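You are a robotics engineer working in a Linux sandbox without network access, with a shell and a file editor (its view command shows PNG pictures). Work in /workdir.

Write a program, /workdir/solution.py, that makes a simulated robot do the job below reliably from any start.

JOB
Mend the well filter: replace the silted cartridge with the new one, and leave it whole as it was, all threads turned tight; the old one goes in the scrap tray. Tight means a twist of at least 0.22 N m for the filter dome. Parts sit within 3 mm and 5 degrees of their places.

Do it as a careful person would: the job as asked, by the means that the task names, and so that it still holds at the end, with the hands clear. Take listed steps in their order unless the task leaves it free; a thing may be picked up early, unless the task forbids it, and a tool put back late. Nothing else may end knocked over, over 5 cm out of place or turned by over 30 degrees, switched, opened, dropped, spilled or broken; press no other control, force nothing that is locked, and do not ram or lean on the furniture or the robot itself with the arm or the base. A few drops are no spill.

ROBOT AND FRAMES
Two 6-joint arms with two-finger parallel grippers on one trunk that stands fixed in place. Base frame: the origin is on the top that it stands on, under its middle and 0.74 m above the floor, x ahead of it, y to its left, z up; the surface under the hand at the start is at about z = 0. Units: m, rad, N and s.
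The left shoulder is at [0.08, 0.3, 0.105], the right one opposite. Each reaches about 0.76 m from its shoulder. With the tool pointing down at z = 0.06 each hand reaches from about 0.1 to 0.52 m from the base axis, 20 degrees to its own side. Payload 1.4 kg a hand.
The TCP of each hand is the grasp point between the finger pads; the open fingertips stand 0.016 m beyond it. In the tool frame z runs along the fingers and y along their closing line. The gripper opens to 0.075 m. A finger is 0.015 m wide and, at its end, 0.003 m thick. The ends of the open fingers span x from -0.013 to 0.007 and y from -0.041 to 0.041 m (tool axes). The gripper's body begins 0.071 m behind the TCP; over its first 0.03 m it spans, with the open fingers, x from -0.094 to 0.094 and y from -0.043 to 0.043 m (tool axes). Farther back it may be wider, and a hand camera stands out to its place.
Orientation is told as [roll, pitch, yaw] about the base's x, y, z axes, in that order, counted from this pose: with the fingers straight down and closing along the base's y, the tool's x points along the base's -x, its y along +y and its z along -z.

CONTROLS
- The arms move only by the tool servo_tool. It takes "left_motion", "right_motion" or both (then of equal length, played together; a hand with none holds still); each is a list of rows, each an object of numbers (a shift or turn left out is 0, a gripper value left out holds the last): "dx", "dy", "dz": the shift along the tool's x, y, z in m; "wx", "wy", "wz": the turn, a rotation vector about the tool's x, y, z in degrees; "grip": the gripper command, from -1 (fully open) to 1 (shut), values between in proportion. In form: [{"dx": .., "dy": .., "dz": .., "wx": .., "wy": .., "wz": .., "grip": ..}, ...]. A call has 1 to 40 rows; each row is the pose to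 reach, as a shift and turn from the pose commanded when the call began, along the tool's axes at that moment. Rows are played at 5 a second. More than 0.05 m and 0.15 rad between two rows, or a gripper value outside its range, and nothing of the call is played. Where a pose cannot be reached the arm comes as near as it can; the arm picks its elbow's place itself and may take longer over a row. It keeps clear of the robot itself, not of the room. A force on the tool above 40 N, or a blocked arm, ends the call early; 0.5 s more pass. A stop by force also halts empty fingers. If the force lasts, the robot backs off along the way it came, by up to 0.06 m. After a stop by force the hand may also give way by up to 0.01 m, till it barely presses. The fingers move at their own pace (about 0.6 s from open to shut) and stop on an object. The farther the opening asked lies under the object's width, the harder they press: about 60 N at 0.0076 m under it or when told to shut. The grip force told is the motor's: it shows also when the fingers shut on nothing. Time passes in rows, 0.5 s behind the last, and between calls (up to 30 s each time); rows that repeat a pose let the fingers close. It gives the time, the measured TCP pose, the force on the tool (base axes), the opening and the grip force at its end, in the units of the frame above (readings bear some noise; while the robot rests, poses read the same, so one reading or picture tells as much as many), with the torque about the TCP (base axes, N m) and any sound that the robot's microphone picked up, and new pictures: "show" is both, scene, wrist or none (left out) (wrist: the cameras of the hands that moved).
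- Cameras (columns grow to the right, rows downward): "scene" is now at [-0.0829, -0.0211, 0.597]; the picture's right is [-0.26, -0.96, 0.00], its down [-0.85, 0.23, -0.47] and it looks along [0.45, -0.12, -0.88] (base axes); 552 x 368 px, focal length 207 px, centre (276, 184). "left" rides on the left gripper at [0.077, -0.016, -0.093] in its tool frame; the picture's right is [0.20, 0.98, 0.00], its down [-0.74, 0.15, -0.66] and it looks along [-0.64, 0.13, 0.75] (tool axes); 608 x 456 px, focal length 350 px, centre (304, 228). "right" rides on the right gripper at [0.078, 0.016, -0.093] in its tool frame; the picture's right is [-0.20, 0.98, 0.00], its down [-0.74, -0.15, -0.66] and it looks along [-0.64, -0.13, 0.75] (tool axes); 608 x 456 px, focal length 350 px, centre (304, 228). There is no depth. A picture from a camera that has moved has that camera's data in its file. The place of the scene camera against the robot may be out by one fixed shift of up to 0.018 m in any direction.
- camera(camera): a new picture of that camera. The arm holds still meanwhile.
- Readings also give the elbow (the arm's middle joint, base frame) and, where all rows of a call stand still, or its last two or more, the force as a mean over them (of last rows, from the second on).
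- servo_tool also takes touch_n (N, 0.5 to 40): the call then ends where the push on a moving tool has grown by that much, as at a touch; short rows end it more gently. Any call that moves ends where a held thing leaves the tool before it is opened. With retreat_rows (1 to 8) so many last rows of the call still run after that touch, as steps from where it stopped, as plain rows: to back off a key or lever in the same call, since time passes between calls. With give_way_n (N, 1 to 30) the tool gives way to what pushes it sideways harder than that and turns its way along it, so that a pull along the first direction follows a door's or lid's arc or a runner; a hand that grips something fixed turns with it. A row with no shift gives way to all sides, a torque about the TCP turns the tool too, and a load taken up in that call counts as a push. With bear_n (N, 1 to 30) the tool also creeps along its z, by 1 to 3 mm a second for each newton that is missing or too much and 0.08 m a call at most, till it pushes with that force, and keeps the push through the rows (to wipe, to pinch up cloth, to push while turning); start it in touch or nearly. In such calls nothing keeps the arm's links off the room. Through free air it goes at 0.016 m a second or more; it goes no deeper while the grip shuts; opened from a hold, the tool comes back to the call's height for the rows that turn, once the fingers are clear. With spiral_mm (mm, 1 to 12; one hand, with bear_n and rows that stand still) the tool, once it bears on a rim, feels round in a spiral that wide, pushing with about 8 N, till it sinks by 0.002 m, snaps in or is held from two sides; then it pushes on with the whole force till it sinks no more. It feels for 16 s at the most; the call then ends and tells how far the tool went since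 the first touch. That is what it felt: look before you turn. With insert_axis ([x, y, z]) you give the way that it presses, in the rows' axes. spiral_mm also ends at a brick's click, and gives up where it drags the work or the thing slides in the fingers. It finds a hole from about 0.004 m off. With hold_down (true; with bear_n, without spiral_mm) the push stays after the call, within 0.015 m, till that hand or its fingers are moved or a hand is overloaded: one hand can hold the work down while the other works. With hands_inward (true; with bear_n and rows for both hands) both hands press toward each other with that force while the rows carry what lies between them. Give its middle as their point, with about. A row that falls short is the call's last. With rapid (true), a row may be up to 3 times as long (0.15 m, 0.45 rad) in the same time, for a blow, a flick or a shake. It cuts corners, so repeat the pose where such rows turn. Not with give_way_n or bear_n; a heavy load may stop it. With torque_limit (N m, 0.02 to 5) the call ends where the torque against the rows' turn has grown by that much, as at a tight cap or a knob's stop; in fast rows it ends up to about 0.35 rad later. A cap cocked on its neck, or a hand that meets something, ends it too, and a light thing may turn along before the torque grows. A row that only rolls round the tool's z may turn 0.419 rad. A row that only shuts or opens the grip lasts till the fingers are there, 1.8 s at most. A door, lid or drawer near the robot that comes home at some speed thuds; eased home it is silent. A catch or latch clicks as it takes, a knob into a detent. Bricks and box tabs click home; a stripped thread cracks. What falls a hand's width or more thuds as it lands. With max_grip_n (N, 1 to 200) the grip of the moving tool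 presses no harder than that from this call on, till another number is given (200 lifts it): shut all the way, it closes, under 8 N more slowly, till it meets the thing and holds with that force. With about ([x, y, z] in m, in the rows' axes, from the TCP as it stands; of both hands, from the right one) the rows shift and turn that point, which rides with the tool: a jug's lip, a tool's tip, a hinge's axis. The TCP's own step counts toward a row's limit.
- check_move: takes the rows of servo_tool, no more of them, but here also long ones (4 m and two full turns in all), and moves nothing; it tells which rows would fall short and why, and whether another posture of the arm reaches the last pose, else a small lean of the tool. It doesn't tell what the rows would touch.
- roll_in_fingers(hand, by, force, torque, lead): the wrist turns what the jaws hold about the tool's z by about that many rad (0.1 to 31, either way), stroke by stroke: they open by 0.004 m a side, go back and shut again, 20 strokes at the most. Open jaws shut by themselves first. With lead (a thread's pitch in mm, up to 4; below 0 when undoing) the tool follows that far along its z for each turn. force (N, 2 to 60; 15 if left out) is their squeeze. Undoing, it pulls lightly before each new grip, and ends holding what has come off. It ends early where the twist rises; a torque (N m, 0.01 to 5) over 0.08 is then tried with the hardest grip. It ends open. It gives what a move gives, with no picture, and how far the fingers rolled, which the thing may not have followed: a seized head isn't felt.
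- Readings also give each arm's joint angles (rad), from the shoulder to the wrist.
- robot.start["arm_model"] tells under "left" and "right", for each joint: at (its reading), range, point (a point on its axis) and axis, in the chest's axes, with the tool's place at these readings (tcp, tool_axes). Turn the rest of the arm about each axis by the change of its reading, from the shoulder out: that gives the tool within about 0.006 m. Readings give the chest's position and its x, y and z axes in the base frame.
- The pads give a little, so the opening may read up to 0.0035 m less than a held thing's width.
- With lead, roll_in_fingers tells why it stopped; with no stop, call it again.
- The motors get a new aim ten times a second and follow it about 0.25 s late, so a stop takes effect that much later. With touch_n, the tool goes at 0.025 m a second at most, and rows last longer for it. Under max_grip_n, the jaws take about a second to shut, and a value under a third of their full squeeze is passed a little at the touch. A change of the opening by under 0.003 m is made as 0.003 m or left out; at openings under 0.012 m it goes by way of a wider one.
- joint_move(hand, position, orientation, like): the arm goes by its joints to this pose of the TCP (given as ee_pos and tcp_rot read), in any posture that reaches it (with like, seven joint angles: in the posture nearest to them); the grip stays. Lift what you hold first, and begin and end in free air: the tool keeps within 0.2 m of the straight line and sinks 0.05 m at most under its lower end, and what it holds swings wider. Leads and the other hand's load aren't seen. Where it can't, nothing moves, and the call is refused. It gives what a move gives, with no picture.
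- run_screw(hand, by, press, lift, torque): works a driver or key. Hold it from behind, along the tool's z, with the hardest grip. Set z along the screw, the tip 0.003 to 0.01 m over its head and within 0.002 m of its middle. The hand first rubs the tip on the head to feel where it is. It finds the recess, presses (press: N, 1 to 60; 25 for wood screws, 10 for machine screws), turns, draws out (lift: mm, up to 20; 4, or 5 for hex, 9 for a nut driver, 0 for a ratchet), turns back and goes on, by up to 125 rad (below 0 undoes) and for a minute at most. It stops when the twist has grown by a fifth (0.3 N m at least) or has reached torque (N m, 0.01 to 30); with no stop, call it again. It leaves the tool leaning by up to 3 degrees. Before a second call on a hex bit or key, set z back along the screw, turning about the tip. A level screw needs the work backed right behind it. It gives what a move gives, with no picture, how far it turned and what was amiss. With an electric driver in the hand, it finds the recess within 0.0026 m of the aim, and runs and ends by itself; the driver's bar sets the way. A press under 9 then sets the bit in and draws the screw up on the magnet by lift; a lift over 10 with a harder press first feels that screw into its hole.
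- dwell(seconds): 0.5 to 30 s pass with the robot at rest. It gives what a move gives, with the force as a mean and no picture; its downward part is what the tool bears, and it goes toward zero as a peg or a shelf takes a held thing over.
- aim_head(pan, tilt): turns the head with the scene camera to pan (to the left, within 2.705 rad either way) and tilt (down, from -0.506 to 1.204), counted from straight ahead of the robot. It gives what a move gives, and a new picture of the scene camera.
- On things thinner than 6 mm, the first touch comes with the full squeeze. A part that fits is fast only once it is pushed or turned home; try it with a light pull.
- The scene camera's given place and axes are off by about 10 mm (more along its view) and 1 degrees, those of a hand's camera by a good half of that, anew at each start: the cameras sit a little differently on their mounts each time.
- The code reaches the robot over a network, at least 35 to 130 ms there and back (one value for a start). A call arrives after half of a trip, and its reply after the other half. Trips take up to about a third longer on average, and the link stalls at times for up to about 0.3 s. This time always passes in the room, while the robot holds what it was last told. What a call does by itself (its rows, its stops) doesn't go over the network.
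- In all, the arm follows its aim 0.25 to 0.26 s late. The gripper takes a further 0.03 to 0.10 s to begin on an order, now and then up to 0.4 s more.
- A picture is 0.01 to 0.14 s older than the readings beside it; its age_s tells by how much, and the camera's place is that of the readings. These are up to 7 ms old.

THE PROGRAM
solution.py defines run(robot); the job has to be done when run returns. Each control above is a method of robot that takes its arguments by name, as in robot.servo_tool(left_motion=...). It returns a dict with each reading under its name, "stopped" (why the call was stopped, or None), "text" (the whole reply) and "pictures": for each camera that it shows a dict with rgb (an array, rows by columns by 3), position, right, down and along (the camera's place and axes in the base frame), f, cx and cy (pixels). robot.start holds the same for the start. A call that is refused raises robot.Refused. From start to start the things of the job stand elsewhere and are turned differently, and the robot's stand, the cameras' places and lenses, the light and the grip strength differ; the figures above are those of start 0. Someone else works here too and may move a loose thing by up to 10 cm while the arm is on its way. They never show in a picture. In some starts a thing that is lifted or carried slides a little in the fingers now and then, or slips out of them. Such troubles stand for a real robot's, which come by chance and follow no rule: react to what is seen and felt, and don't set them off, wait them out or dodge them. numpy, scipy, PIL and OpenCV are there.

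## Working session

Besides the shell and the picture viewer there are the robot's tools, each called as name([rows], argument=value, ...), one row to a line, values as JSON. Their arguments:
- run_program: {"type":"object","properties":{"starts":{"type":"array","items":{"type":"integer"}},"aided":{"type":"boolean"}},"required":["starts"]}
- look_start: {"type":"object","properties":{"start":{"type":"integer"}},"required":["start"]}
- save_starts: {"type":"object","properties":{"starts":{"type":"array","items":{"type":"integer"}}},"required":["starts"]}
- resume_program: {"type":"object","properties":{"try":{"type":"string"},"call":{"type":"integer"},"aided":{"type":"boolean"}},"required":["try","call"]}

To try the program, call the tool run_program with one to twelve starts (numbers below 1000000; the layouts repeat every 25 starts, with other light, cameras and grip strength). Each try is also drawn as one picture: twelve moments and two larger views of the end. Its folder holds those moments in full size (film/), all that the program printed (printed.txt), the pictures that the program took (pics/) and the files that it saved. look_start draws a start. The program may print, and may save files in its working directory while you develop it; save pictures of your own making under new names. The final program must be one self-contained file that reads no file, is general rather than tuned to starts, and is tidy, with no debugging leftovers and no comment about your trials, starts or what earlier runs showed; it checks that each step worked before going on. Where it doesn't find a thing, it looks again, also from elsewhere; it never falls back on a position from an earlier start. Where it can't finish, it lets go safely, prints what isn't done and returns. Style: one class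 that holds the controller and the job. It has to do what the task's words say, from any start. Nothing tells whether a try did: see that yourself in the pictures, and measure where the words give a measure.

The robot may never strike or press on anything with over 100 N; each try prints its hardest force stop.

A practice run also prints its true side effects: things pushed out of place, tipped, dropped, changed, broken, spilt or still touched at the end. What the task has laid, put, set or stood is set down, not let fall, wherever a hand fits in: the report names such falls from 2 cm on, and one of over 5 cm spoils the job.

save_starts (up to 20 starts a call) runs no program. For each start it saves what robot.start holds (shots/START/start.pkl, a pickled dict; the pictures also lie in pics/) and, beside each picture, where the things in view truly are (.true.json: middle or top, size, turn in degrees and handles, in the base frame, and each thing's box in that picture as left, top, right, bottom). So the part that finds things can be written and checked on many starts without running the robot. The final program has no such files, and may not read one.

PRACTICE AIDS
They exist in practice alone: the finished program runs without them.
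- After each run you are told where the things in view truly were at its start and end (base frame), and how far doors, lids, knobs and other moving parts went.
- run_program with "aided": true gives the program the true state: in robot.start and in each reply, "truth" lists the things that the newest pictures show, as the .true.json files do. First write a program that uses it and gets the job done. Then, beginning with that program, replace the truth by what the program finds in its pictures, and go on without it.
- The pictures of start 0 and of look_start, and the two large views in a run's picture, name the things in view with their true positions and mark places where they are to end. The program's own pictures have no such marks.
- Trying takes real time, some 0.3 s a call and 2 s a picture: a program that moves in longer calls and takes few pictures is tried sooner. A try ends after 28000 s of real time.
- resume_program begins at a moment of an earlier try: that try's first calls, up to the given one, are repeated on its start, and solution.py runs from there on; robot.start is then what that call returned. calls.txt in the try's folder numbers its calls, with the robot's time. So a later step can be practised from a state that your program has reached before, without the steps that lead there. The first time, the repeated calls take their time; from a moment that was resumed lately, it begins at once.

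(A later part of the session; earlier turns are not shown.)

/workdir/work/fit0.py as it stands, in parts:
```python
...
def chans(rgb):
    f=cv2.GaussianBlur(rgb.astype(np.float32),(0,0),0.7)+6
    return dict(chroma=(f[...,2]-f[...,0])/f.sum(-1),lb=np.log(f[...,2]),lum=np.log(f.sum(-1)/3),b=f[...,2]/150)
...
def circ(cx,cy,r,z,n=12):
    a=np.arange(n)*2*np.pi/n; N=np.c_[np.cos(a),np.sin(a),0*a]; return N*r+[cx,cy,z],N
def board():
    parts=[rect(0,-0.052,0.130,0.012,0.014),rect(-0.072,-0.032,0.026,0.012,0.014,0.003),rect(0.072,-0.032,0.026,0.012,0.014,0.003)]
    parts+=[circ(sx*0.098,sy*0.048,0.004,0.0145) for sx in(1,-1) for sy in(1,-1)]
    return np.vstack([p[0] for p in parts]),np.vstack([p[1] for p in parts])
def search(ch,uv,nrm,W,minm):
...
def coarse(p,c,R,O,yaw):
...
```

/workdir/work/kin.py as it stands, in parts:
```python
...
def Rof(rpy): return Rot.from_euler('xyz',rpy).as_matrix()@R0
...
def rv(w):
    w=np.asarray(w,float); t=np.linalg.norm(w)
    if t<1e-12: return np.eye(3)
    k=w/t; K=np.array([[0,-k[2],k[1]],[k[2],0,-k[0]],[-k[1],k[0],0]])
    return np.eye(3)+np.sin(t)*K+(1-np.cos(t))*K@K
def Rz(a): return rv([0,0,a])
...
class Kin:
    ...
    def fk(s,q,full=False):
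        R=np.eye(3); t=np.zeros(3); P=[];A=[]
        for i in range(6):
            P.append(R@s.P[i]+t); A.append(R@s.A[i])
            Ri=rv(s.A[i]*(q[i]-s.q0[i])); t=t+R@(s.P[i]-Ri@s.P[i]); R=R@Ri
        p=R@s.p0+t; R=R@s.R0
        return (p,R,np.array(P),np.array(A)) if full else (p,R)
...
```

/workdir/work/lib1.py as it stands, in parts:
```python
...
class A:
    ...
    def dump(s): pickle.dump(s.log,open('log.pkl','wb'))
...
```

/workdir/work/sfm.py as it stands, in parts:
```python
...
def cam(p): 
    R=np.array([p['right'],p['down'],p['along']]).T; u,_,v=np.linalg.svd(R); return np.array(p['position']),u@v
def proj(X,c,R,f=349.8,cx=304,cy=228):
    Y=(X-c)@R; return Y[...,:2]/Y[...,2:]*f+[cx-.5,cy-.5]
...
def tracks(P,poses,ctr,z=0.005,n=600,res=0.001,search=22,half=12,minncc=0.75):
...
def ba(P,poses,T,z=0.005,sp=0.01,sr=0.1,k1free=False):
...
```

run_program(starts=[1,2,4,15,22,25], aided=true)

```text
start 1: the program crashed; ended at 27 s after 17 calls; force stops 0; side effects: none; picture: runs/010_start1/film.png
truly, at the start (base frame, m): new cartridge middle [0.409, -0.229, 0.035], turned 39.0 degrees; wire screen middle [0.247, -0.177, 0.071], turned -45.0 degrees; filter dome middle [0.247, -0.177, 0.102], turned -45.0 degrees; scrap tray middle [0.537, -0.438, 0.018], turned -45.0 degrees; leaflet middle [0.532, -0.028, 0.133], turned -37.0 degrees
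truly, at the end (base frame, m): new cartridge middle [0.409, -0.229, 0.035], turned 39.0 degrees; wire screen middle [0.247, -0.177, 0.071], turned -45.0 degrees; sealing bung middle [0.247, -0.177, 0.106], turned -45.0 degrees; filter dome middle [0.247, -0.177, 0.102], turned -45.0 degrees; silted cartridge middle [0.247, -0.177, 0.063], turned -45.0 degrees; scrap top [0.537, -0.438, 0.004], turned -45.0 degrees; leaflet middle [0.532, -0.028, 0.133], turned -37.0 degrees
Traceback (most recent call last):
  File "solution.py", line 117, in run
    o=robot.joint_move(hand=h,position=[float(x) for x in p],orientation=[float(x) for x in rpyof(R)])
Refused: it found no way there; nothing moved

start 2: the program crashed; ended at 28 s after 17 calls; force stops 0; side effects: none; picture: runs/010_start2/film.png
truly, at the start (base frame, m): new cartridge middle [0.355, -0.348, 0.035], turned 86.0 degrees; wire screen middle [0.212, -0.212, 0.071], turned -45.0 degrees; filter dome middle [0.212, -0.212, 0.102], turned -45.0 degrees; scrap top [0.502, -0.474, 0.004], turned -45.0 degrees; leaflet middle [0.464, -0.139, 0.133], turned -39.0 degrees; scrap tray middle [0.502, -0.474, 0.018], turned -45.0 degrees
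truly, at the end (base frame, m): new cartridge middle [0.355, -0.348, 0.035], turned 86.0 degrees; wire screen middle [0.212, -0.212, 0.071], turned -45.0 degrees; sealing bung middle [0.212, -0.212, 0.106], turned -45.0 degrees; filter dome middle [0.212, -0.212, 0.102], turned -45.0 degrees; silted cartridge middle [0.212, -0.212, 0.063], turned -45.0 degrees; scrap top [0.502, -0.474, 0.004], turned -45.0 degrees; leaflet middle [0.464, -0.139, 0.133], turned -39.0 degrees
Traceback (most recent call last):
  File "solution.py", line 117, in run
    o=robot.joint_move(hand=h,position=[float(x) for x in p],orientation=[float(x) for x in rpyof(R)])
Refused: it found no way there; nothing moved

start 4: the program crashed; ended at 28 s after 17 calls; force stops 0; side effects: none; picture: runs/010_start4/film.png
truly, at the start (base frame, m): new cartridge middle [0.334, 0.124, 0.035], turned 77.0 degrees; wire screen middle [0.212, 0.212, 0.071], turned 45.0 degrees; filter dome middle [0.212, 0.212, 0.102], turned 45.0 degrees; scrap top [0.474, 0.502, 0.004], turned 45.0 degrees; scrap tray middle [0.474, 0.502, 0.018], turned 45.0 degrees
truly, at the end (base frame, m): new cartridge middle [0.334, 0.124, 0.035], turned 77.0 degrees; wire screen middle [0.212, 0.212, 0.071], turned 45.0 degrees; sealing bung middle [0.212, 0.212, 0.106], turned 45.0 degrees; filter dome middle [0.212, 0.212, 0.102], turned 45.0 degrees; silted cartridge middle [0.212, 0.212, 0.063], turned 45.0 degrees; leaflet middle [-0.015, 0.505, 0.133], turned 48.0 degrees
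Traceback (most recent call last):
  File "solution.py", line 117, in run
    o=robot.joint_move(hand=h,position=[float(x) for x in p],orientation=[float(x) for x in rpyof(R)])
Refused: it found no way there; nothing moved

start 15: the program ran to its end; ended at 28 s after 17 calls; force stops 0; side effects: none; picture: runs/010_start15/film.png
truly, at the start (base frame, m): new cartridge middle [0.319, 0.386, 0.035], turned 40.0 degrees; wire screen middle [0.389, 0.318, 0.071], turned -135.0 degrees; sealing bung middle [0.389, 0.318, 0.106], turned -135.0 degrees; filter dome middle [0.389, 0.318, 0.102], turned -135.0 degrees; silted cartridge middle [0.389, 0.318, 0.063], turned -135.0 degrees; scrap top [0.214, 0.1, 0.004], turned 126.0 degrees; scrap tray middle [0.214, 0.1, 0.018], turned 126.0 degrees; leaflet middle [0.569, 0.02, 0.133], turned -148.0 degrees
truly, at the end (base frame, m): new cartridge middle [0.319, 0.386, 0.035], turned 40.0 degrees; wire screen middle [0.389, 0.318, 0.071], turned -135.0 degrees; sealing bung middle [0.389, 0.318, 0.106], turned -135.0 degrees; filter dome middle [0.389, 0.318, 0.102], turned -135.0 degrees; silted cartridge middle [0.389, 0.318, 0.063], turned -135.0 degrees; scrap top [0.214, 0.1, 0.004], turned 126.0 degrees; leaflet middle [0.569, 0.02, 0.133], turned -148.0 degrees; scrap tray middle [0.214, 0.1, 0.018], turned 126.0 degrees
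26.9 27.8 [0.3191 0.3142 0.22  ] [-0.    -0.262  0.055] [0.3231, 0.3138, 0.2199] [-0.005, -0.283, 0.057] None

start 22: the program crashed; ended at 28 s after 17 calls; force stops 0; side effects: none; picture: runs/010_start22/film.png
truly, at the start (base frame, m): new cartridge middle [0.324, 0.051, 0.035], turned 137.0 degrees; wire screen middle [0.2, 0.15, 0.071], turned -90.0 degrees; filter dome middle [0.2, 0.15, 0.102], turned -90.0 degrees; scrap top [0.22, -0.24, 0.004], turned -90.0 degrees; leaflet middle [0.517, 0.148, 0.133], turned -79.0 degrees; scrap tray middle [0.22, -0.24, 0.018], turned -90.0 degrees; seal grease box middle [0.615, -0.59, 0.028], turned -75.0 degrees
truly, at the end (base frame, m): new cartridge middle [0.324, 0.051, 0.035], turned 137.0 degrees; wire screen middle [0.2, 0.15, 0.071], turned -90.0 degrees; sealing bung middle [0.2, 0.15, 0.106], turned -90.0 degrees; filter dome middle [0.2, 0.15, 0.102], turned -90.0 degrees; silted cartridge middle [0.2, 0.15, 0.063], turned -90.0 degrees; scrap top [0.22, -0.24, 0.004], turned -90.0 degrees; scrap tray middle [0.22, -0.24, 0.018], turned -90.0 degrees; seal grease box middle [0.615, -0.59, 0.028], turned -75.0 degrees; leaflet middle [0.517, 0.148, 0.133], turned -79.0 degrees
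Traceback (most recent call last):
  File "solution.py", line 117, in run
    o=robot.joint_move(hand=h,position=[float(x) for x in p],orientation=[float(x) for x in rpyof(R)])
Refused: it found no way there; nothing moved

start 25: the program ran to its end; ended at 29 s after 17 calls; force stops 0; side effects: none; picture: runs/010_start25/film.png
truly, at the start (base frame, m): new cartridge middle [0.073, -0.091, 0.035], turned -170.0 degrees; wire screen middle [0.25, 0.1, 0.071], turned -90.0 degrees; filter dome middle [0.25, 0.1, 0.102], turned -90.0 degrees; scrap top [0.27, -0.29, 0.004], turned -90.0 degrees; scrap tray middle [0.27, -0.29, 0.018], turned -90.0 degrees; leaflet middle [0.568, 0.021, 0.133], turned -106.0 degrees; seal grease box middle [0.665, -0.64, 0.028], turned -75.0 degrees
truly, at the end (base frame, m): new cartridge middle [0.073, -0.091, 0.035], turned -170.0 degrees; wire screen middle [0.25, 0.1, 0.071], turned -90.0 degrees; sealing bung middle [0.25, 0.1, 0.106], turned -90.0 degrees; filter dome middle [0.25, 0.1, 0.102], turned -90.0 degrees; silted cartridge middle [0.25, 0.1, 0.063], turned -90.0 degrees; scrap top [0.27, -0.29, 0.004], turned -90.0 degrees; scrap tray middle [0.27, -0.29, 0.018], turned -90.0 degrees; leaflet middle [0.568, 0.021, 0.133], turned -106.0 degrees; seal grease box middle [0.665, -0.64, 0.028], turned -75.0 degrees
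27.6 28.5 [0.2018 0.1507 0.22  ] [ 0.    -0.262 -0.811] [0.2032, 0.1473, 0.2195] [-0.002, -0.279, -0.813] None
```

```bash
cd /workdir; cat >> work/fit0.py <<'E'
def anchor(P,ps,O,yaw):
    """similarity that puts the board where it truly is"""
    X,N=board(); X=X@Rz(yaw).T+O; N=N@Rz(yaw).T; T=np.cross([0,0,1],N); Cs=[chans(p['rgb']) for p in P]
    sh=np.median([coarse(p,c,R,O,yaw)[0]-c for p,(c,R) in list(zip(P,ps))[:7]],0); ps=[(c+sh,R) for c,R in ps]
    for W,key,mm in [(14,'chroma',.04),(10,'chroma',.04),(8,'chroma',.04),(5,'chroma',.04),(3,'b',.08),(2,'b',.08),(2,'b',.08)]:
        M=[]
        for C,(c,R) in zip(Cs,ps):
            uv=proj(X,c,R); t=proj(X+1e-4*T,c,R)-uv; n=t[:,::-1]*[1,-1]; n/=np.linalg.norm(n,axis=1)[:,None]
            n*=np.sign(((proj(X+1e-4*N,c,R)-uv)*n).sum(1))[:,None]
            off,ok=search(C[key],uv,n,W,mm); ok&=(uv>3).all(1)&(uv<[604,452]).all(1)
            o=uv+n*(off+2.5)[:,None]; ok&=map_coordinates(C['chroma'],o.T[::-1],order=1)<-0.12
            M.append((X[ok],(uv+n*off[:,None])[ok],n[ok]))
        def un(x): Q=rv(x[3:6]); return [((1+x[6])*Q@(c-O)+O+x[:3],Q@R) for c,R in ps]
        f=least_squares(lambda x:np.concatenate([((proj(m[0],*q)-m[1])*m[2]).sum(1) for m,q in zip(M,un(x))]),np.zeros(7),loss='cauchy',f_scale=max(0.3,W/5))
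        ps=un(f.x)
    print('anchor',len(f.fun),np.median(abs(f.fun)).round(2))
    return ps
E
cat > work/t5.py <<'E'
from fit0 import *
for s in sys.argv[1:]:
    L=[l for l in pickle.load(open(f'runs/{s}/log.pkl','rb')) if l['pictures']][:13]
    h=list(L[0]['pictures'])[0]; T={t['name']:t for l in L for t in l['truth']}
    O=np.array(T['wire screen']['centre'])*[1,1,0]; yaw=np.radians(T['wire screen']['yaw'])
    P=[l['pictures'][h] for l in L]; poses=[cam(p) for p in P]
    ps,X,g=ba(P,poses,tracks(P,poses,O,search=35))
    ps,X,g=ba(P,ps,tracks(P,ps,O,search=8,minncc=0.7))
    ps=anchor(P,ps,O,yaw)
    pickle.dump((h,O,yaw,L,ps),open(f'work/ba_{s}.pkl','wb'))
    E=np.array([np.r_[(c-c0)*1e3,np.degrees(Rot.from_matrix(R@Rr.T).as_rotvec())] for (c,R),(c0,Rr) in zip(ps,poses)])
    print(s,h,'mean',E.mean(0).round(1),'sd',E.std(0).round(1))
E
time python3 work/t5.py 005_start0 010_start1 010_start2 010_start4 010_start15 010_start22 010_start25
```

```text
obs 776 med err 0.236 inl 0.9 k1,f [0. 0.] per cam [68 51 43 31 41 42 24 71 68 67 43 74 75]
obs 1034 med err 0.224 inl 0.88 k1,f [0. 0.] per cam [91 82 62 47 40 31 45 97 83 89 51 99 91]
anchor 1466 0.25
005_start0 left mean [-0.  -7.3 -8.2 -0.2 -0.1 -0.2] sd [2.2 3.1 1.2 0.3 0.3 0.2]
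obs 1372 med err 0.202 inl 0.88 k1,f [0. 0.] per cam [150 128  79  56  23 100 114 109  66  41 111  86 149]
obs 1250 med err 0.209 inl 0.87 k1,f [0. 0.] per cam [161 122  66  34  29  55 134  83  55  31  84  78 157]
anchor 1182 0.18
010_start1 right mean [-3.2  4.8 -6.2  0.4 -2.9  0.2] sd [2.7 2.9 1.5 0.2 0.1 0.2]
obs 1284 med err 0.248 inl 0.86 k1,f [0. 0.] per cam [154 115  69  23  18  53 111  88  61  45  59 135 171]
obs 1286 med err 0.267 inl 0.86 k1,f [0. 0.] per cam [169 100  60  26  21  51 125  69  55  56  60 141 171]
anchor 1079 0.26
010_start2 right mean [-2.2 -3.8 -0.9  0.4 -1.   1.7] sd [2.7 3.3 0.7 0.2 0.3 0.1]
obs 990 med err 0.193 inl 0.91 k1,f [0. 0.] per cam [ 98 103  43  34  30  63 109  86  52  41  79  72  91]
obs 958 med err 0.201 inl 0.88 k1,f [0. 0.] per cam [106  76  47  40  49  42  96  60  45  40  63  79 102]
anchor 963 0.28
010_start4 left mean [ 7.1 -2.  -4.7  1.4  2.3 -0.8] sd [2.  3.5 3.1 0.3 0.4 0.2]
obs 1749 med err 0.241 inl 0.88 k1,f [0. 0.] per cam [187 162 130  77  61  81 159  92  87  69 106 157 173]
obs 2166 med err 0.244 inl 0.89 k1,f [0. 0.] per cam [224 213 172  71  50 148 200 112  94  86 152 175 221]
anchor 839 0.36
010_start15 left mean [-8.4 -4.8 -9.  -0.9 -4.6  0.8] sd [5.8 3.8 6.5 0.4 0.6 0.2]
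obs 878 med err 0.16 inl 0.95 k1,f [0. 0.] per cam [102  86  56  48  39  56 101  46  54  40  48  58 102]
obs 880 med err 0.145 inl 0.97 k1,f [0. 0.] per cam [107  81  43  56  45  68 102  37  53  38  55  61 104]
anchor 1090 0.17
010_start22 left mean [ 0.9 -6.2 -9.3  0.6 -1.2 -2.3] sd [3.1 4.4 2.  0.5 0.1 0.2]
obs 1000 med err 0.219 inl 0.9 k1,f [0. 0.] per cam [105  84  52  51  42  51  77  66  65  58  79  76  99]
obs 969 med err 0.195 inl 0.93 k1,f [0. 0.] per cam [110  95  52  46  33  66  91  58  51  38  73  74 115]
anchor 1212 0.25
010_start25 left mean [-5.  -3.3 -8.  -0.8 -1.  -0.5] sd [0.8 1.2 0.8 0.5 0.4 0.2]
real	0m58.174s
user	0m56.298s
sys	0m1.489s
```

```bash
cd /workdir; cat > work/t6.py <<'E'
from fit0 import *
import glob
for s in [0,1,2,4]:
    st=pickle.load(open(f'shots/{s}/start.pkl','rb'))
    for h in ['left','right']:
        c,R=cam(st['pictures'][h]); p=np.array(st[h+'_ee_pos']); Rt=Rof(st[h+'_tcp_rot'])
        print(s,h,(Rt.T@(c-p)).round(4),(Rt.T@R).T.round(3).tolist())
for f in sorted(glob.glob('work/ba_0*.pkl')):
    h,O,yaw,L,ps=pickle.load(open(f,'rb')); s=int(f.split('start')[1][:-4])
    st=pickle.load(open(f'shots/{s%25}/start.pkl','rb')); k=Kin(st,h)
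    D=[]
    for l in L:
        q=np.array(l[h+'_joint angles'])[J]; c,R=cam(l['pictures'][h]); D.append((q,c,R,k.fk(q,True)))
    def model(x,dd,mode):
        q,c,R,(p,Rt,P,A)=dd
        w=A.T@x[:6]; t=np.cross(A,c-P).T@x[:6]
        return c+t+Rt@x[6:9]+x[12:15]*mode+np.cross(x[15:18]*mode,c-O),rv(w+Rt@x[9:12]+x[15:18]*mode)@R
    for mode in (0,1):
        def res(x):
            r=[]
            for dd,(c,R) in zip(D,ps):
                cm,Rm=model(x,dd,mode); w=Rot.from_matrix(R@Rm.T).as_rotvec()
                r+=[(c-cm+np.cross(w,O+[0,0,0.03]-c))/0.0005,w/0.003]
            return np.r_[np.ravel(r),x/np.r_[[0.04]*6,[0.005]*3,[0.01]*3,[0.01]*3,[0.02]*3]]
        ff=least_squares(res,np.zeros(18)); r=ff.fun[:-18].reshape(-1,6); x=ff.x
        print(s,h,'rms mm',(r[:,:3].std(0)*0.5).round(2),'deg',np.degrees(r[:,3:].std(0)*0.003).round(2),'dq',np.degrees(x[:6]).round(1),'mount',(x[6:9]*1e3).round(1),np.degrees(x[9:12]).round(1),*((('base',(x[12:15]*1e3).round(1),np.degrees(x[15:]).round(1))) if mode else ()))
E
python3 work/t6.py
```

```text
0 left [ 0.0776 -0.0159 -0.0939] [[0.205, 0.979, -0.001], [-0.738, 0.154, -0.657], [-0.643, 0.135, 0.754]]
0 right [ 0.0783  0.017  -0.0936] [[-0.201, 0.98, -0.001], [-0.739, -0.152, -0.656], [-0.643, -0.131, 0.754]]
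1 left [ 0.0774 -0.0159 -0.0941] [[0.205, 0.979, 0.001], [-0.738, 0.155, -0.657], [-0.643, 0.134, 0.754]]
1 right [ 0.0779  0.0153 -0.0939] [[-0.203, 0.979, 0.0], [-0.738, -0.153, -0.657], [-0.644, -0.133, 0.754]]
2 left [ 0.0773 -0.0165 -0.0941] [[0.203, 0.979, -0.001], [-0.739, 0.153, -0.656], [-0.642, 0.134, 0.755]]
2 right [ 0.0772  0.0151 -0.0941] [[-0.203, 0.979, -0.002], [-0.739, -0.154, -0.656], [-0.643, -0.132, 0.755]]
4 left [ 0.0776 -0.0162 -0.0941] [[0.202, 0.979, -0.001], [-0.739, 0.152, -0.656], [-0.643, 0.133, 0.755]]
4 right [ 0.0774  0.0152 -0.0938] [[-0.205, 0.979, 0.0], [-0.738, -0.154, -0.657], [-0.643, -0.135, 0.754]]
0 left rms mm [0.96 0.65 1.01] deg [0.19 0.11 0.16] dq [ 1.1 -0.3  1.7 -1.9 -0.2  0.9] mount [-4.9 -0.9  2.1] [-0.3  0.3 -0. ]
0 left rms mm [0.78 0.58 0.27] deg [0.15 0.1  0.12] dq [-0.2  2.4  0.4 -1.7 -1.8  0.2] mount [-6.1 -0.2 -1.9] [-0.1  0.5 -0. ] base [1.8 4.  1.1] [-0.1 -2.3 -0.2]
1 right rms mm [0.46 0.88 0.92] deg [0.2  0.15 0.17] dq [ 2.  -2.4  2.6 -2.7  1.3  1.5] mount [-4.9  1.  -0.2] [ 0.4 -0.1 -0. ]
1 right rms mm [0.49 0.56 0.35] deg [0.1  0.1  0.16] dq [ 0.3  0.6 -0.1 -1.6  0.6 -0.1] mount [-5.5 -0.1 -0.4] [ 0.2 -0.1 -0. ] base [-4.7  1.3 -2.6] [ 0.4 -1.4 -0.1]
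15 left rms mm [1.02 0.78 2.66] deg [0.1  0.17 0.2 ] dq [-0.8 -5.   5.  -4.7 -1.5  0.4] mount [-0.5 -7.2  5.8] [-0.7  0.3  0.1]
15 left rms mm [0.68 0.98 1.89] deg [0.1  0.16 0.24] dq [ 0.4  0.5  0.4 -3.4 -0.1  1.2] mount [-1.5 -7.7 -2.6] [-0.8  0.4  0.1] base [-7.9 -2.6 -1.6] [-1.2 -2.4  0.1]
2 right rms mm [0.61 0.77 1.27] deg [0.27 0.28 0.14] dq [ 0.3 -1.5  1.7 -1.3 -0.4 -1.3] mount [-0.6 -1.7 -4.9] [ 0.1  0.  -0.1]
2 right rms mm [0.83 0.78 0.66] deg [0.26 0.28 0.14] dq [ 0.1  1.2 -0.5 -0.8 -0.4 -1.5] mount [-0.8 -1.8 -2.5] [ 0.1 -0.  -0. ] base [-4.4 -2.  -1.6] [ 0.5 -0.9  0. ]
22 left rms mm [0.73 0.79 0.72] deg [0.24 0.18 0.17] dq [ 2.4 -0.8  2.8 -2.7  1.2 -0.2] mount [-5.8 -1.4 -0.2] [0.1 0.5 0.1]
22 left rms mm [0.59 0.58 0.44] deg [0.13 0.1  0.16] dq [ 0.2  1.2  0.6 -1.5  0.1 -2. ] mount [-6.3 -0.   0.5] [0.2 0.6 0.1] base [-1.7 -1.  -2.7] [-0.2 -1.4  0. ]
25 left rms mm [0.6  0.6  0.48] deg [0.14 0.17 0.13] dq [ 1.  -0.9  2.1 -1.9 -0.1  0.5] mount [ 0.8 -2.8  1.4] [-0.5 -0.8  0. ]
25 left rms mm [0.46 0.4  0.29] deg [0.1  0.13 0.13] dq [-0.3  0.6  0.4 -0.7 -1.3 -0.6] mount [ 0.6 -2.1  0.4] [-0.3 -0.8  0.1] base [ 1.2 -0.9 -2. ] [-0.1 -1.5  0.1]
4 left rms mm [0.93 0.98 0.88] deg [0.21 0.25 0.16] dq [-0.3  1.6  0.8  0.5 -0.1 -1. ] mount [-5.9 -0.2  2.8] [ 0.4 -0.2  0.1]
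4 left rms mm [0.65 0.62 0.94] deg [0.21 0.24 0.18] dq [-0.3  0.5  0.7  1.7 -0.6 -0.7] mount [-6.3 -0.4  2.3] [ 0.3 -0.2  0.1] base [ 8.   0.3 -2.2] [ 0.5 -0.4 -0.1]
```

```bash
cd /workdir; cat > work/t7.py <<'E'
from fit0 import *
O=np.array([.25,.1,0]); yaw=-np.pi/2
L=[l for l in pickle.load(open('runs/008_start0/log.pkl','rb')) if l['pictures']][-8:]
L2=[l for l in pickle.load(open('runs/009_start0/log.pkl','rb')) if l['pictures']]
L=L+[L2[i] for i in (6,7,15,16,19,27,28,29,30,31,32)]
P=[l['pictures']['left'] for l in L]; poses=[cam(p) for p in P]
ps,X,g=ba(P,poses,tracks(P,poses,O,search=25))
ps,X,g=ba(P,ps,tracks(P,ps,O,search=8,minncc=0.7))
ps=anchor(P,ps,O,yaw)
pickle.dump(('left',O,yaw,L,ps),open('work/ba_in.pkl','wb'))
E
python3 work/t7.py
cat > work/meas.py <<'E'
from fit0 import *
def load(n):
    h,O,yaw,L,ps=pickle.load(open(f'work/{n}.pkl','rb')); Q=Rz(yaw)
    return [(l['pictures'][h]['rgb'],Q.T@(c-O),Q.T@R) for l,(c,R) in zip(L,ps)]
def side(v,ctr=(0,0),w=0.06,z0=0.0,z1=0.16,res=0.0002,r=0):
    """picture resampled on the upright plane through the axis that faces the camera"""
    img,c,R=v; a=np.r_[ctr,0]-c; a[2]=0; a/=np.linalg.norm(a); b=np.cross(a,[0,0,1])
    u,z=np.meshgrid(np.arange(-w,w,res),np.arange(z1,z0,-res)); X=np.r_[ctr,0]+u[...,None]*b+z[...,None]*[0,0,1]
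    uv=proj(X,c,R).astype(np.float32); return cv2.remap(img,uv[...,0],uv[...,1],cv2.INTER_CUBIC)
def overlay(v,rings,ctr=(0,0),zc=0.07,half=110,sc=4,lines=()):
    img,c,R=v; m=proj(np.r_[ctr,zc],c,R); o=m-half
    im=cv2.warpAffine(img,np.array([[sc,0,-o[0]*sc],[0,sc,-o[1]*sc]]),(2*half*sc,)*2,flags=cv2.INTER_CUBIC)
    im=(255*(im/255.)**0.7).astype(np.uint8)
    for r,z in rings:
        X,_=circ(*ctr,r,z,60)
        for u in (proj(X,c,R)-o)*sc: cv2.circle(im,tuple(np.round(u).astype(int)),1,(255,0,0),-1)
    for a,b in lines:
        for u in (proj(np.linspace(a,b,12),c,R)-o)*sc: cv2.circle(im,tuple(np.round(u).astype(int)),1,(0,255,0),-1)
    return im
def fitring(V,r,z,arc='all',ctr=(0,0),free=False,W=2,name=''):
    x=np.array([r,z,*ctr]); G=[cv2.GaussianBlur(v[0].astype(np.float32),(0,0),0.7) for v in V]
    for it in range(4):
        M=[]
        for (img,c,R),g in zip(V,G):
            X,N=circ(x[2],x[3],x[0],x[1],90); f=((c-X)*N).sum(1)/np.linalg.norm((c-X)[:,:2],axis=1)
            k={'all':f>-2,'near':f>0.1,'far':f<-0.1}[arc]; X,N=X[k],N[k]
            uv=proj(X,c,R); t=proj(X+1e-4*np.cross([0,0,1],N),c,R)-uv; n=t[:,::-1]*[1,-1]; n/=np.linalg.norm(n,axis=1)[:,None]
            s=np.arange(-W-1,W+1.01,0.25); q=uv[:,None]+s[None,:,None]*n[:,None]
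            pr=np.stack([map_coordinates(g[...,i],[q[...,1],q[...,0]],order=1) for i in range(3)],-1)
            gm=np.linalg.norm(pr[:,8:]-pr[:,:-8],axis=-1); j=gm.argmax(1); ok=(j>0)&(j<gm.shape[1]-1)&(gm.max(1)>12)
            M.append((N[ok],(uv+n*s[4:-4][j][:,None])[ok],n[ok],c,R))
        f=least_squares(lambda y:np.r_[np.concatenate([((proj(N*y[0]+[y[2],y[3],y[1]],c,R)-m)*n).sum(1) for N,m,n,c,R in M]),(y[2:]-ctr)*(1 if free else 1e5)],x,loss='cauchy',f_scale=0.4,x_scale=1e-3); x=f.x
    print(name,'r,z,x,y',(x*1e3).round(2),len(f.fun),np.median(abs(f.fun)).round(2)); return x
def save(ims,cols,f='work/a.png'):
    ims=ims+[0*ims[0]]*(-len(ims)%cols); cv2.imwrite(f,np.vstack([np.hstack(ims[i:i+cols]) for i in range(0,len(ims),cols)])[...,::-1])
E
cat > work/t8.py <<'E'
from meas import *
V=load('ba_005_start0')
rings=[(0.034,0.133),(0.034,0.128),(0.041,0.053),(0.041,0.067),(0.041,0.014),(0.041,0.05)]
rib=[([sx*.031,sy*.007,.151],[-sx*.031,sy*.007,.151]) for sx,sy in((1,1),(1,-1))]+[([sx*.031,.007,.151],[sx*.031,-.007,.151]) for sx in(1,-1)]
save([overlay(V[i],rings,zc=0.085,half=135,sc=3,lines=rib) for i in (2,4,9,11)],2)
E
python3 work/t8.py
```

```text
Traceback (most recent call last):
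  File "/workdir/work/t7.py", line 5, in <module>
    L=L+[L2[i] for i in (6,7,15,16,19,27,28,29,30,31,32)]
         ~~^^^
IndexError: list index out of range
```

View /workdir/work/a.png

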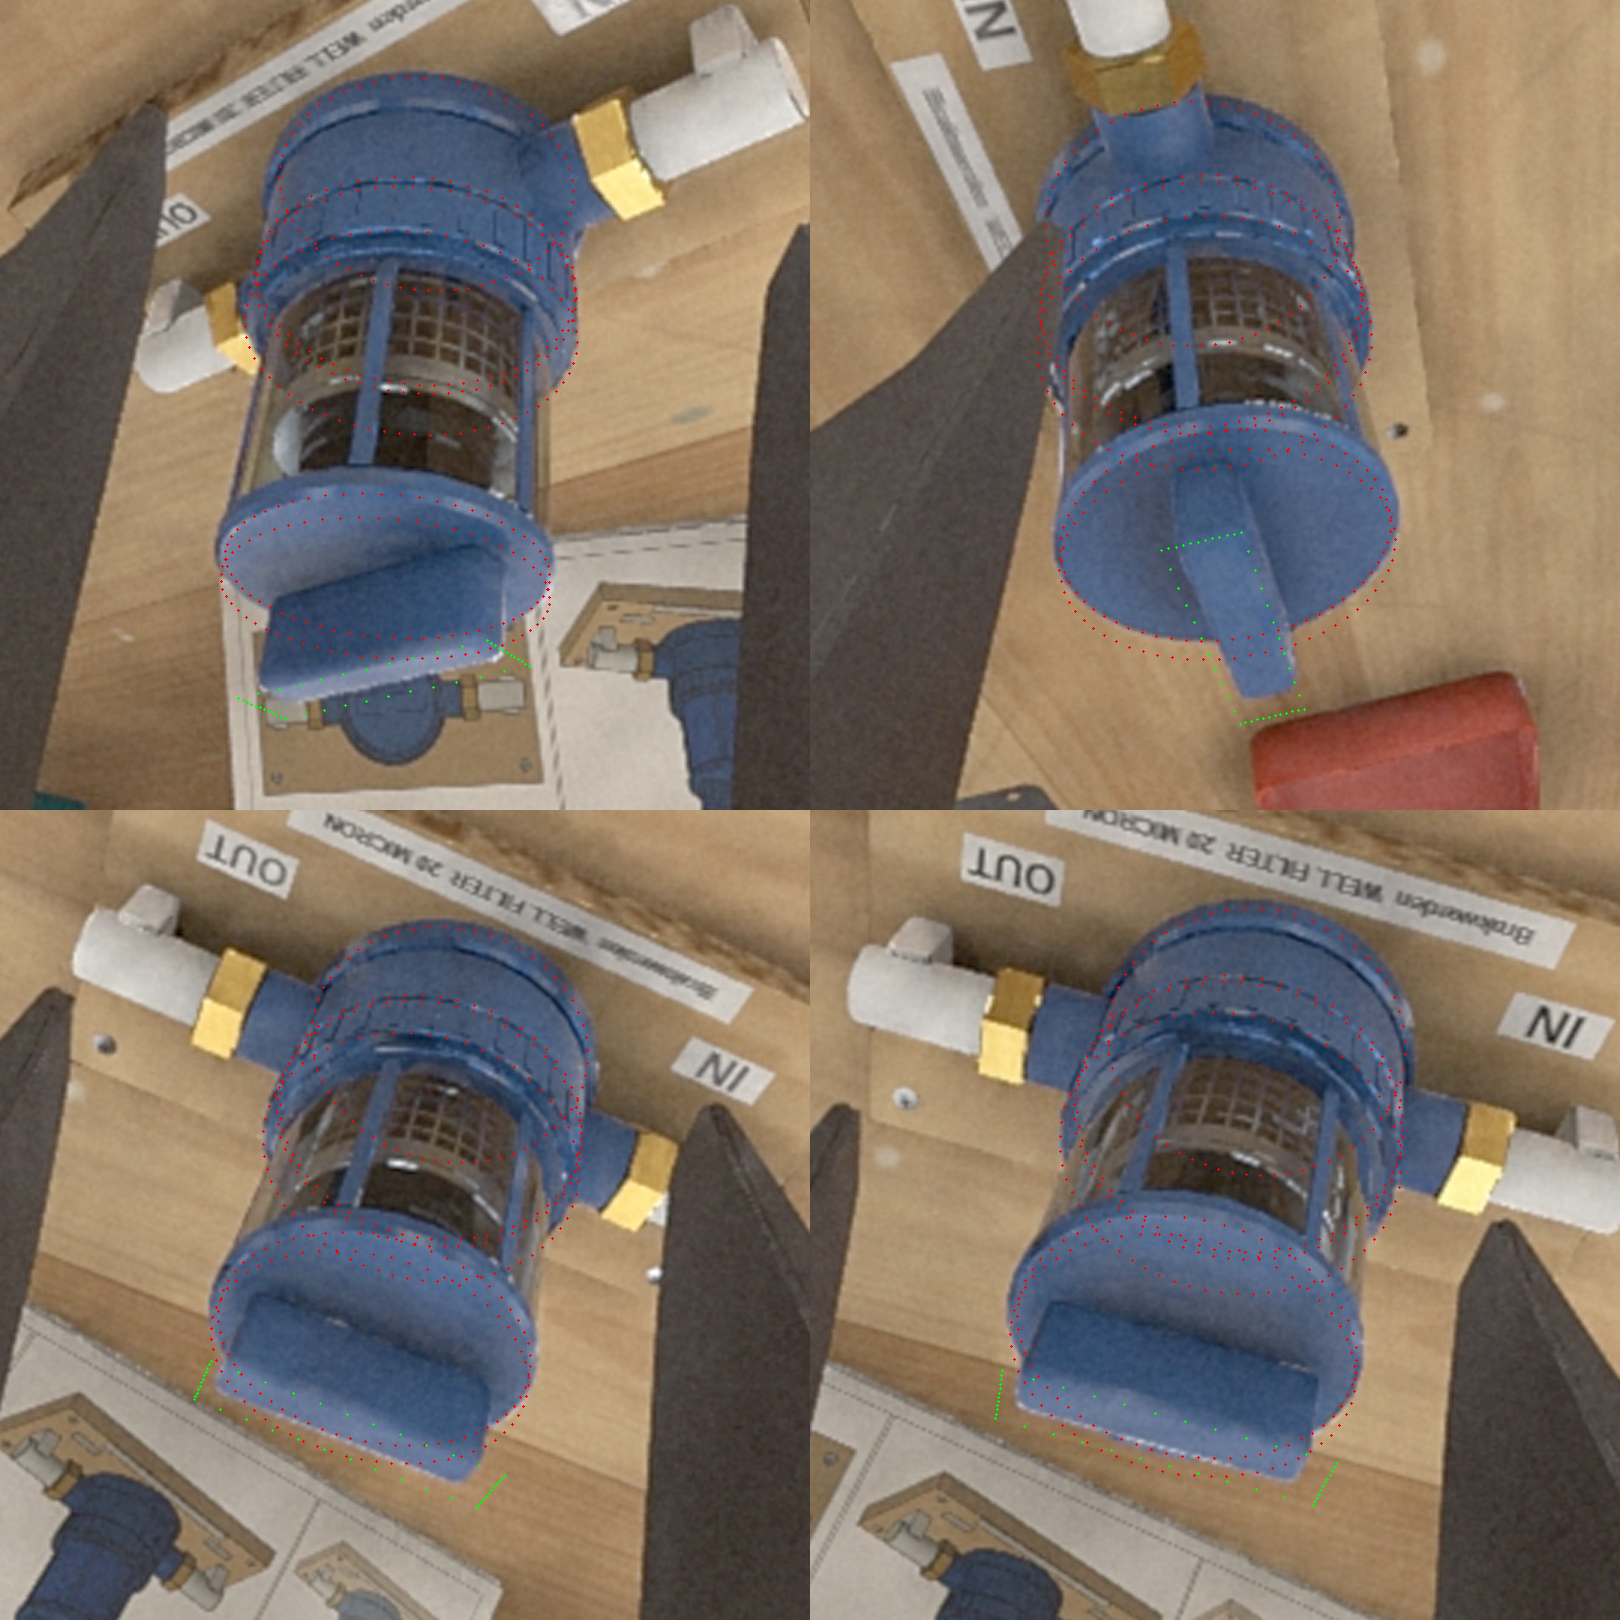

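```bash
cd /workdir; sed -i 's/(6,7,15,16,19,27,28,29,30,31,32)/(5,6,14,15,18,26,27,28,29,30,31)/' work/t7.py; python3 work/t7.py | tail -1; cat > work/t8.py <<'E'
from meas import *
for n in ['ba_005_start0','ba_010_start1','ba_010_start22','ba_010_start25']:
    V=load(n); print(n)
    x=fitring(V,0.0345,0.129,'far',free=True,W=3,name='lid far')
    fitring(V,0.0345,0.1235,'near',free=True,W=3,name='lid near low')
    fitring(V,0.042,0.014,'near',free=True,W=2,name='base')
V=load('ba_in')
fitring(V[:8],0.0285,0.101,'far',free=True,name='screen top')
fitring(V[:8],0.022,0.104,'far',free=True,name='flange far')
fitring(V[:8],0.022,0.101,'near',free=True,name='flange near')
fitring(V[8:10],0.011,0.101,'all',free=True,name='screen hole')
fitring(V[13:],0.036,0.062,'far',W=3,free=True,name='rim outer far')
fitring(V[13:],0.031,0.062,'near',W=3,free=True,name='rim inner near')
fitring(V[13:],0.007,0.040,'all',W=3,free=True,name='spigot')
save([overlay(V[2],[(.0285,.101),(.022,.104),(.009,.123)],zc=0.085,half=90,sc=4),overlay(V[9],[(.0285,.101),(.011,.101),(0.0285,.093)],zc=0.085,half=90,sc=4),
overlay(V[15],[(.036,.062),(.031,.062),(.007,.04),(.041,.05)],zc=0.05,half=90,sc=4),overlay(V[17],[(.036,.062),(.031,.062),(.007,.04),(.041,.05)],zc=0.05,half=90,sc=4)],2)
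E
python3 work/t8.py
```

```text
anchor 1782 0.28
ba_005_start0
lid far r,z,x,y [ 35.72 126.74   0.64   0.23] 490 0.51
lid near low r,z,x,y [ 36.03 122.99   0.8    0.33] 430 0.55
base r,z,x,y [ 4.378e+01  1.500e+01 -1.000e-02  4.000e-02] 340 0.25
ba_010_start1
lid far r,z,x,y [ 3.573e+01  1.271e+02  2.000e-02 -7.200e-01] 527 0.49
lid near low r,z,x,y [ 3.6470e+01  1.2756e+02 -8.0000e-02 -1.0700e+00] 330 0.72
base r,z,x,y [ 4.362e+01  1.441e+01  2.000e-02 -5.000e-02] 271 0.25
ba_010_start22
lid far r,z,x,y [ 35.87 127.03   0.44  -0.32] 513 0.27
lid near low r,z,x,y [ 36.07 123.68   0.5   -0.4 ] 397 0.5
base r,z,x,y [43.72 14.55  0.06  0.  ] 271 0.25
ba_010_start25
lid far r,z,x,y [ 35.74 126.99   0.29  -0.17] 524 0.28
lid near low r,z,x,y [ 35.68 122.49   0.28  -0.29] 396 0.51
base r,z,x,y [ 4.357e+01  1.483e+01  2.000e-02 -1.300e-01] 296 0.25
screen top r,z,x,y [28.36 99.05  1.66  0.59] 295 0.38
flange far r,z,x,y [ 21.95 104.22   1.58   0.54] 298 0.46
flange near r,z,x,y [ 22.03 100.14   1.65   0.56] 282 0.48
screen hole r,z,x,y [ 10.73 102.36   0.57  -0.37] 73 0.56
rim outer far r,z,x,y [34.21 63.85 -0.31 -0.09] 301 0.62
rim inner near r,z,x,y [30.95 62.66  0.39  0.37] 169 0.46
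spigot r,z,x,y [7.190e+00 4.485e+01 2.100e-01 3.000e-02] 535 0.25
```

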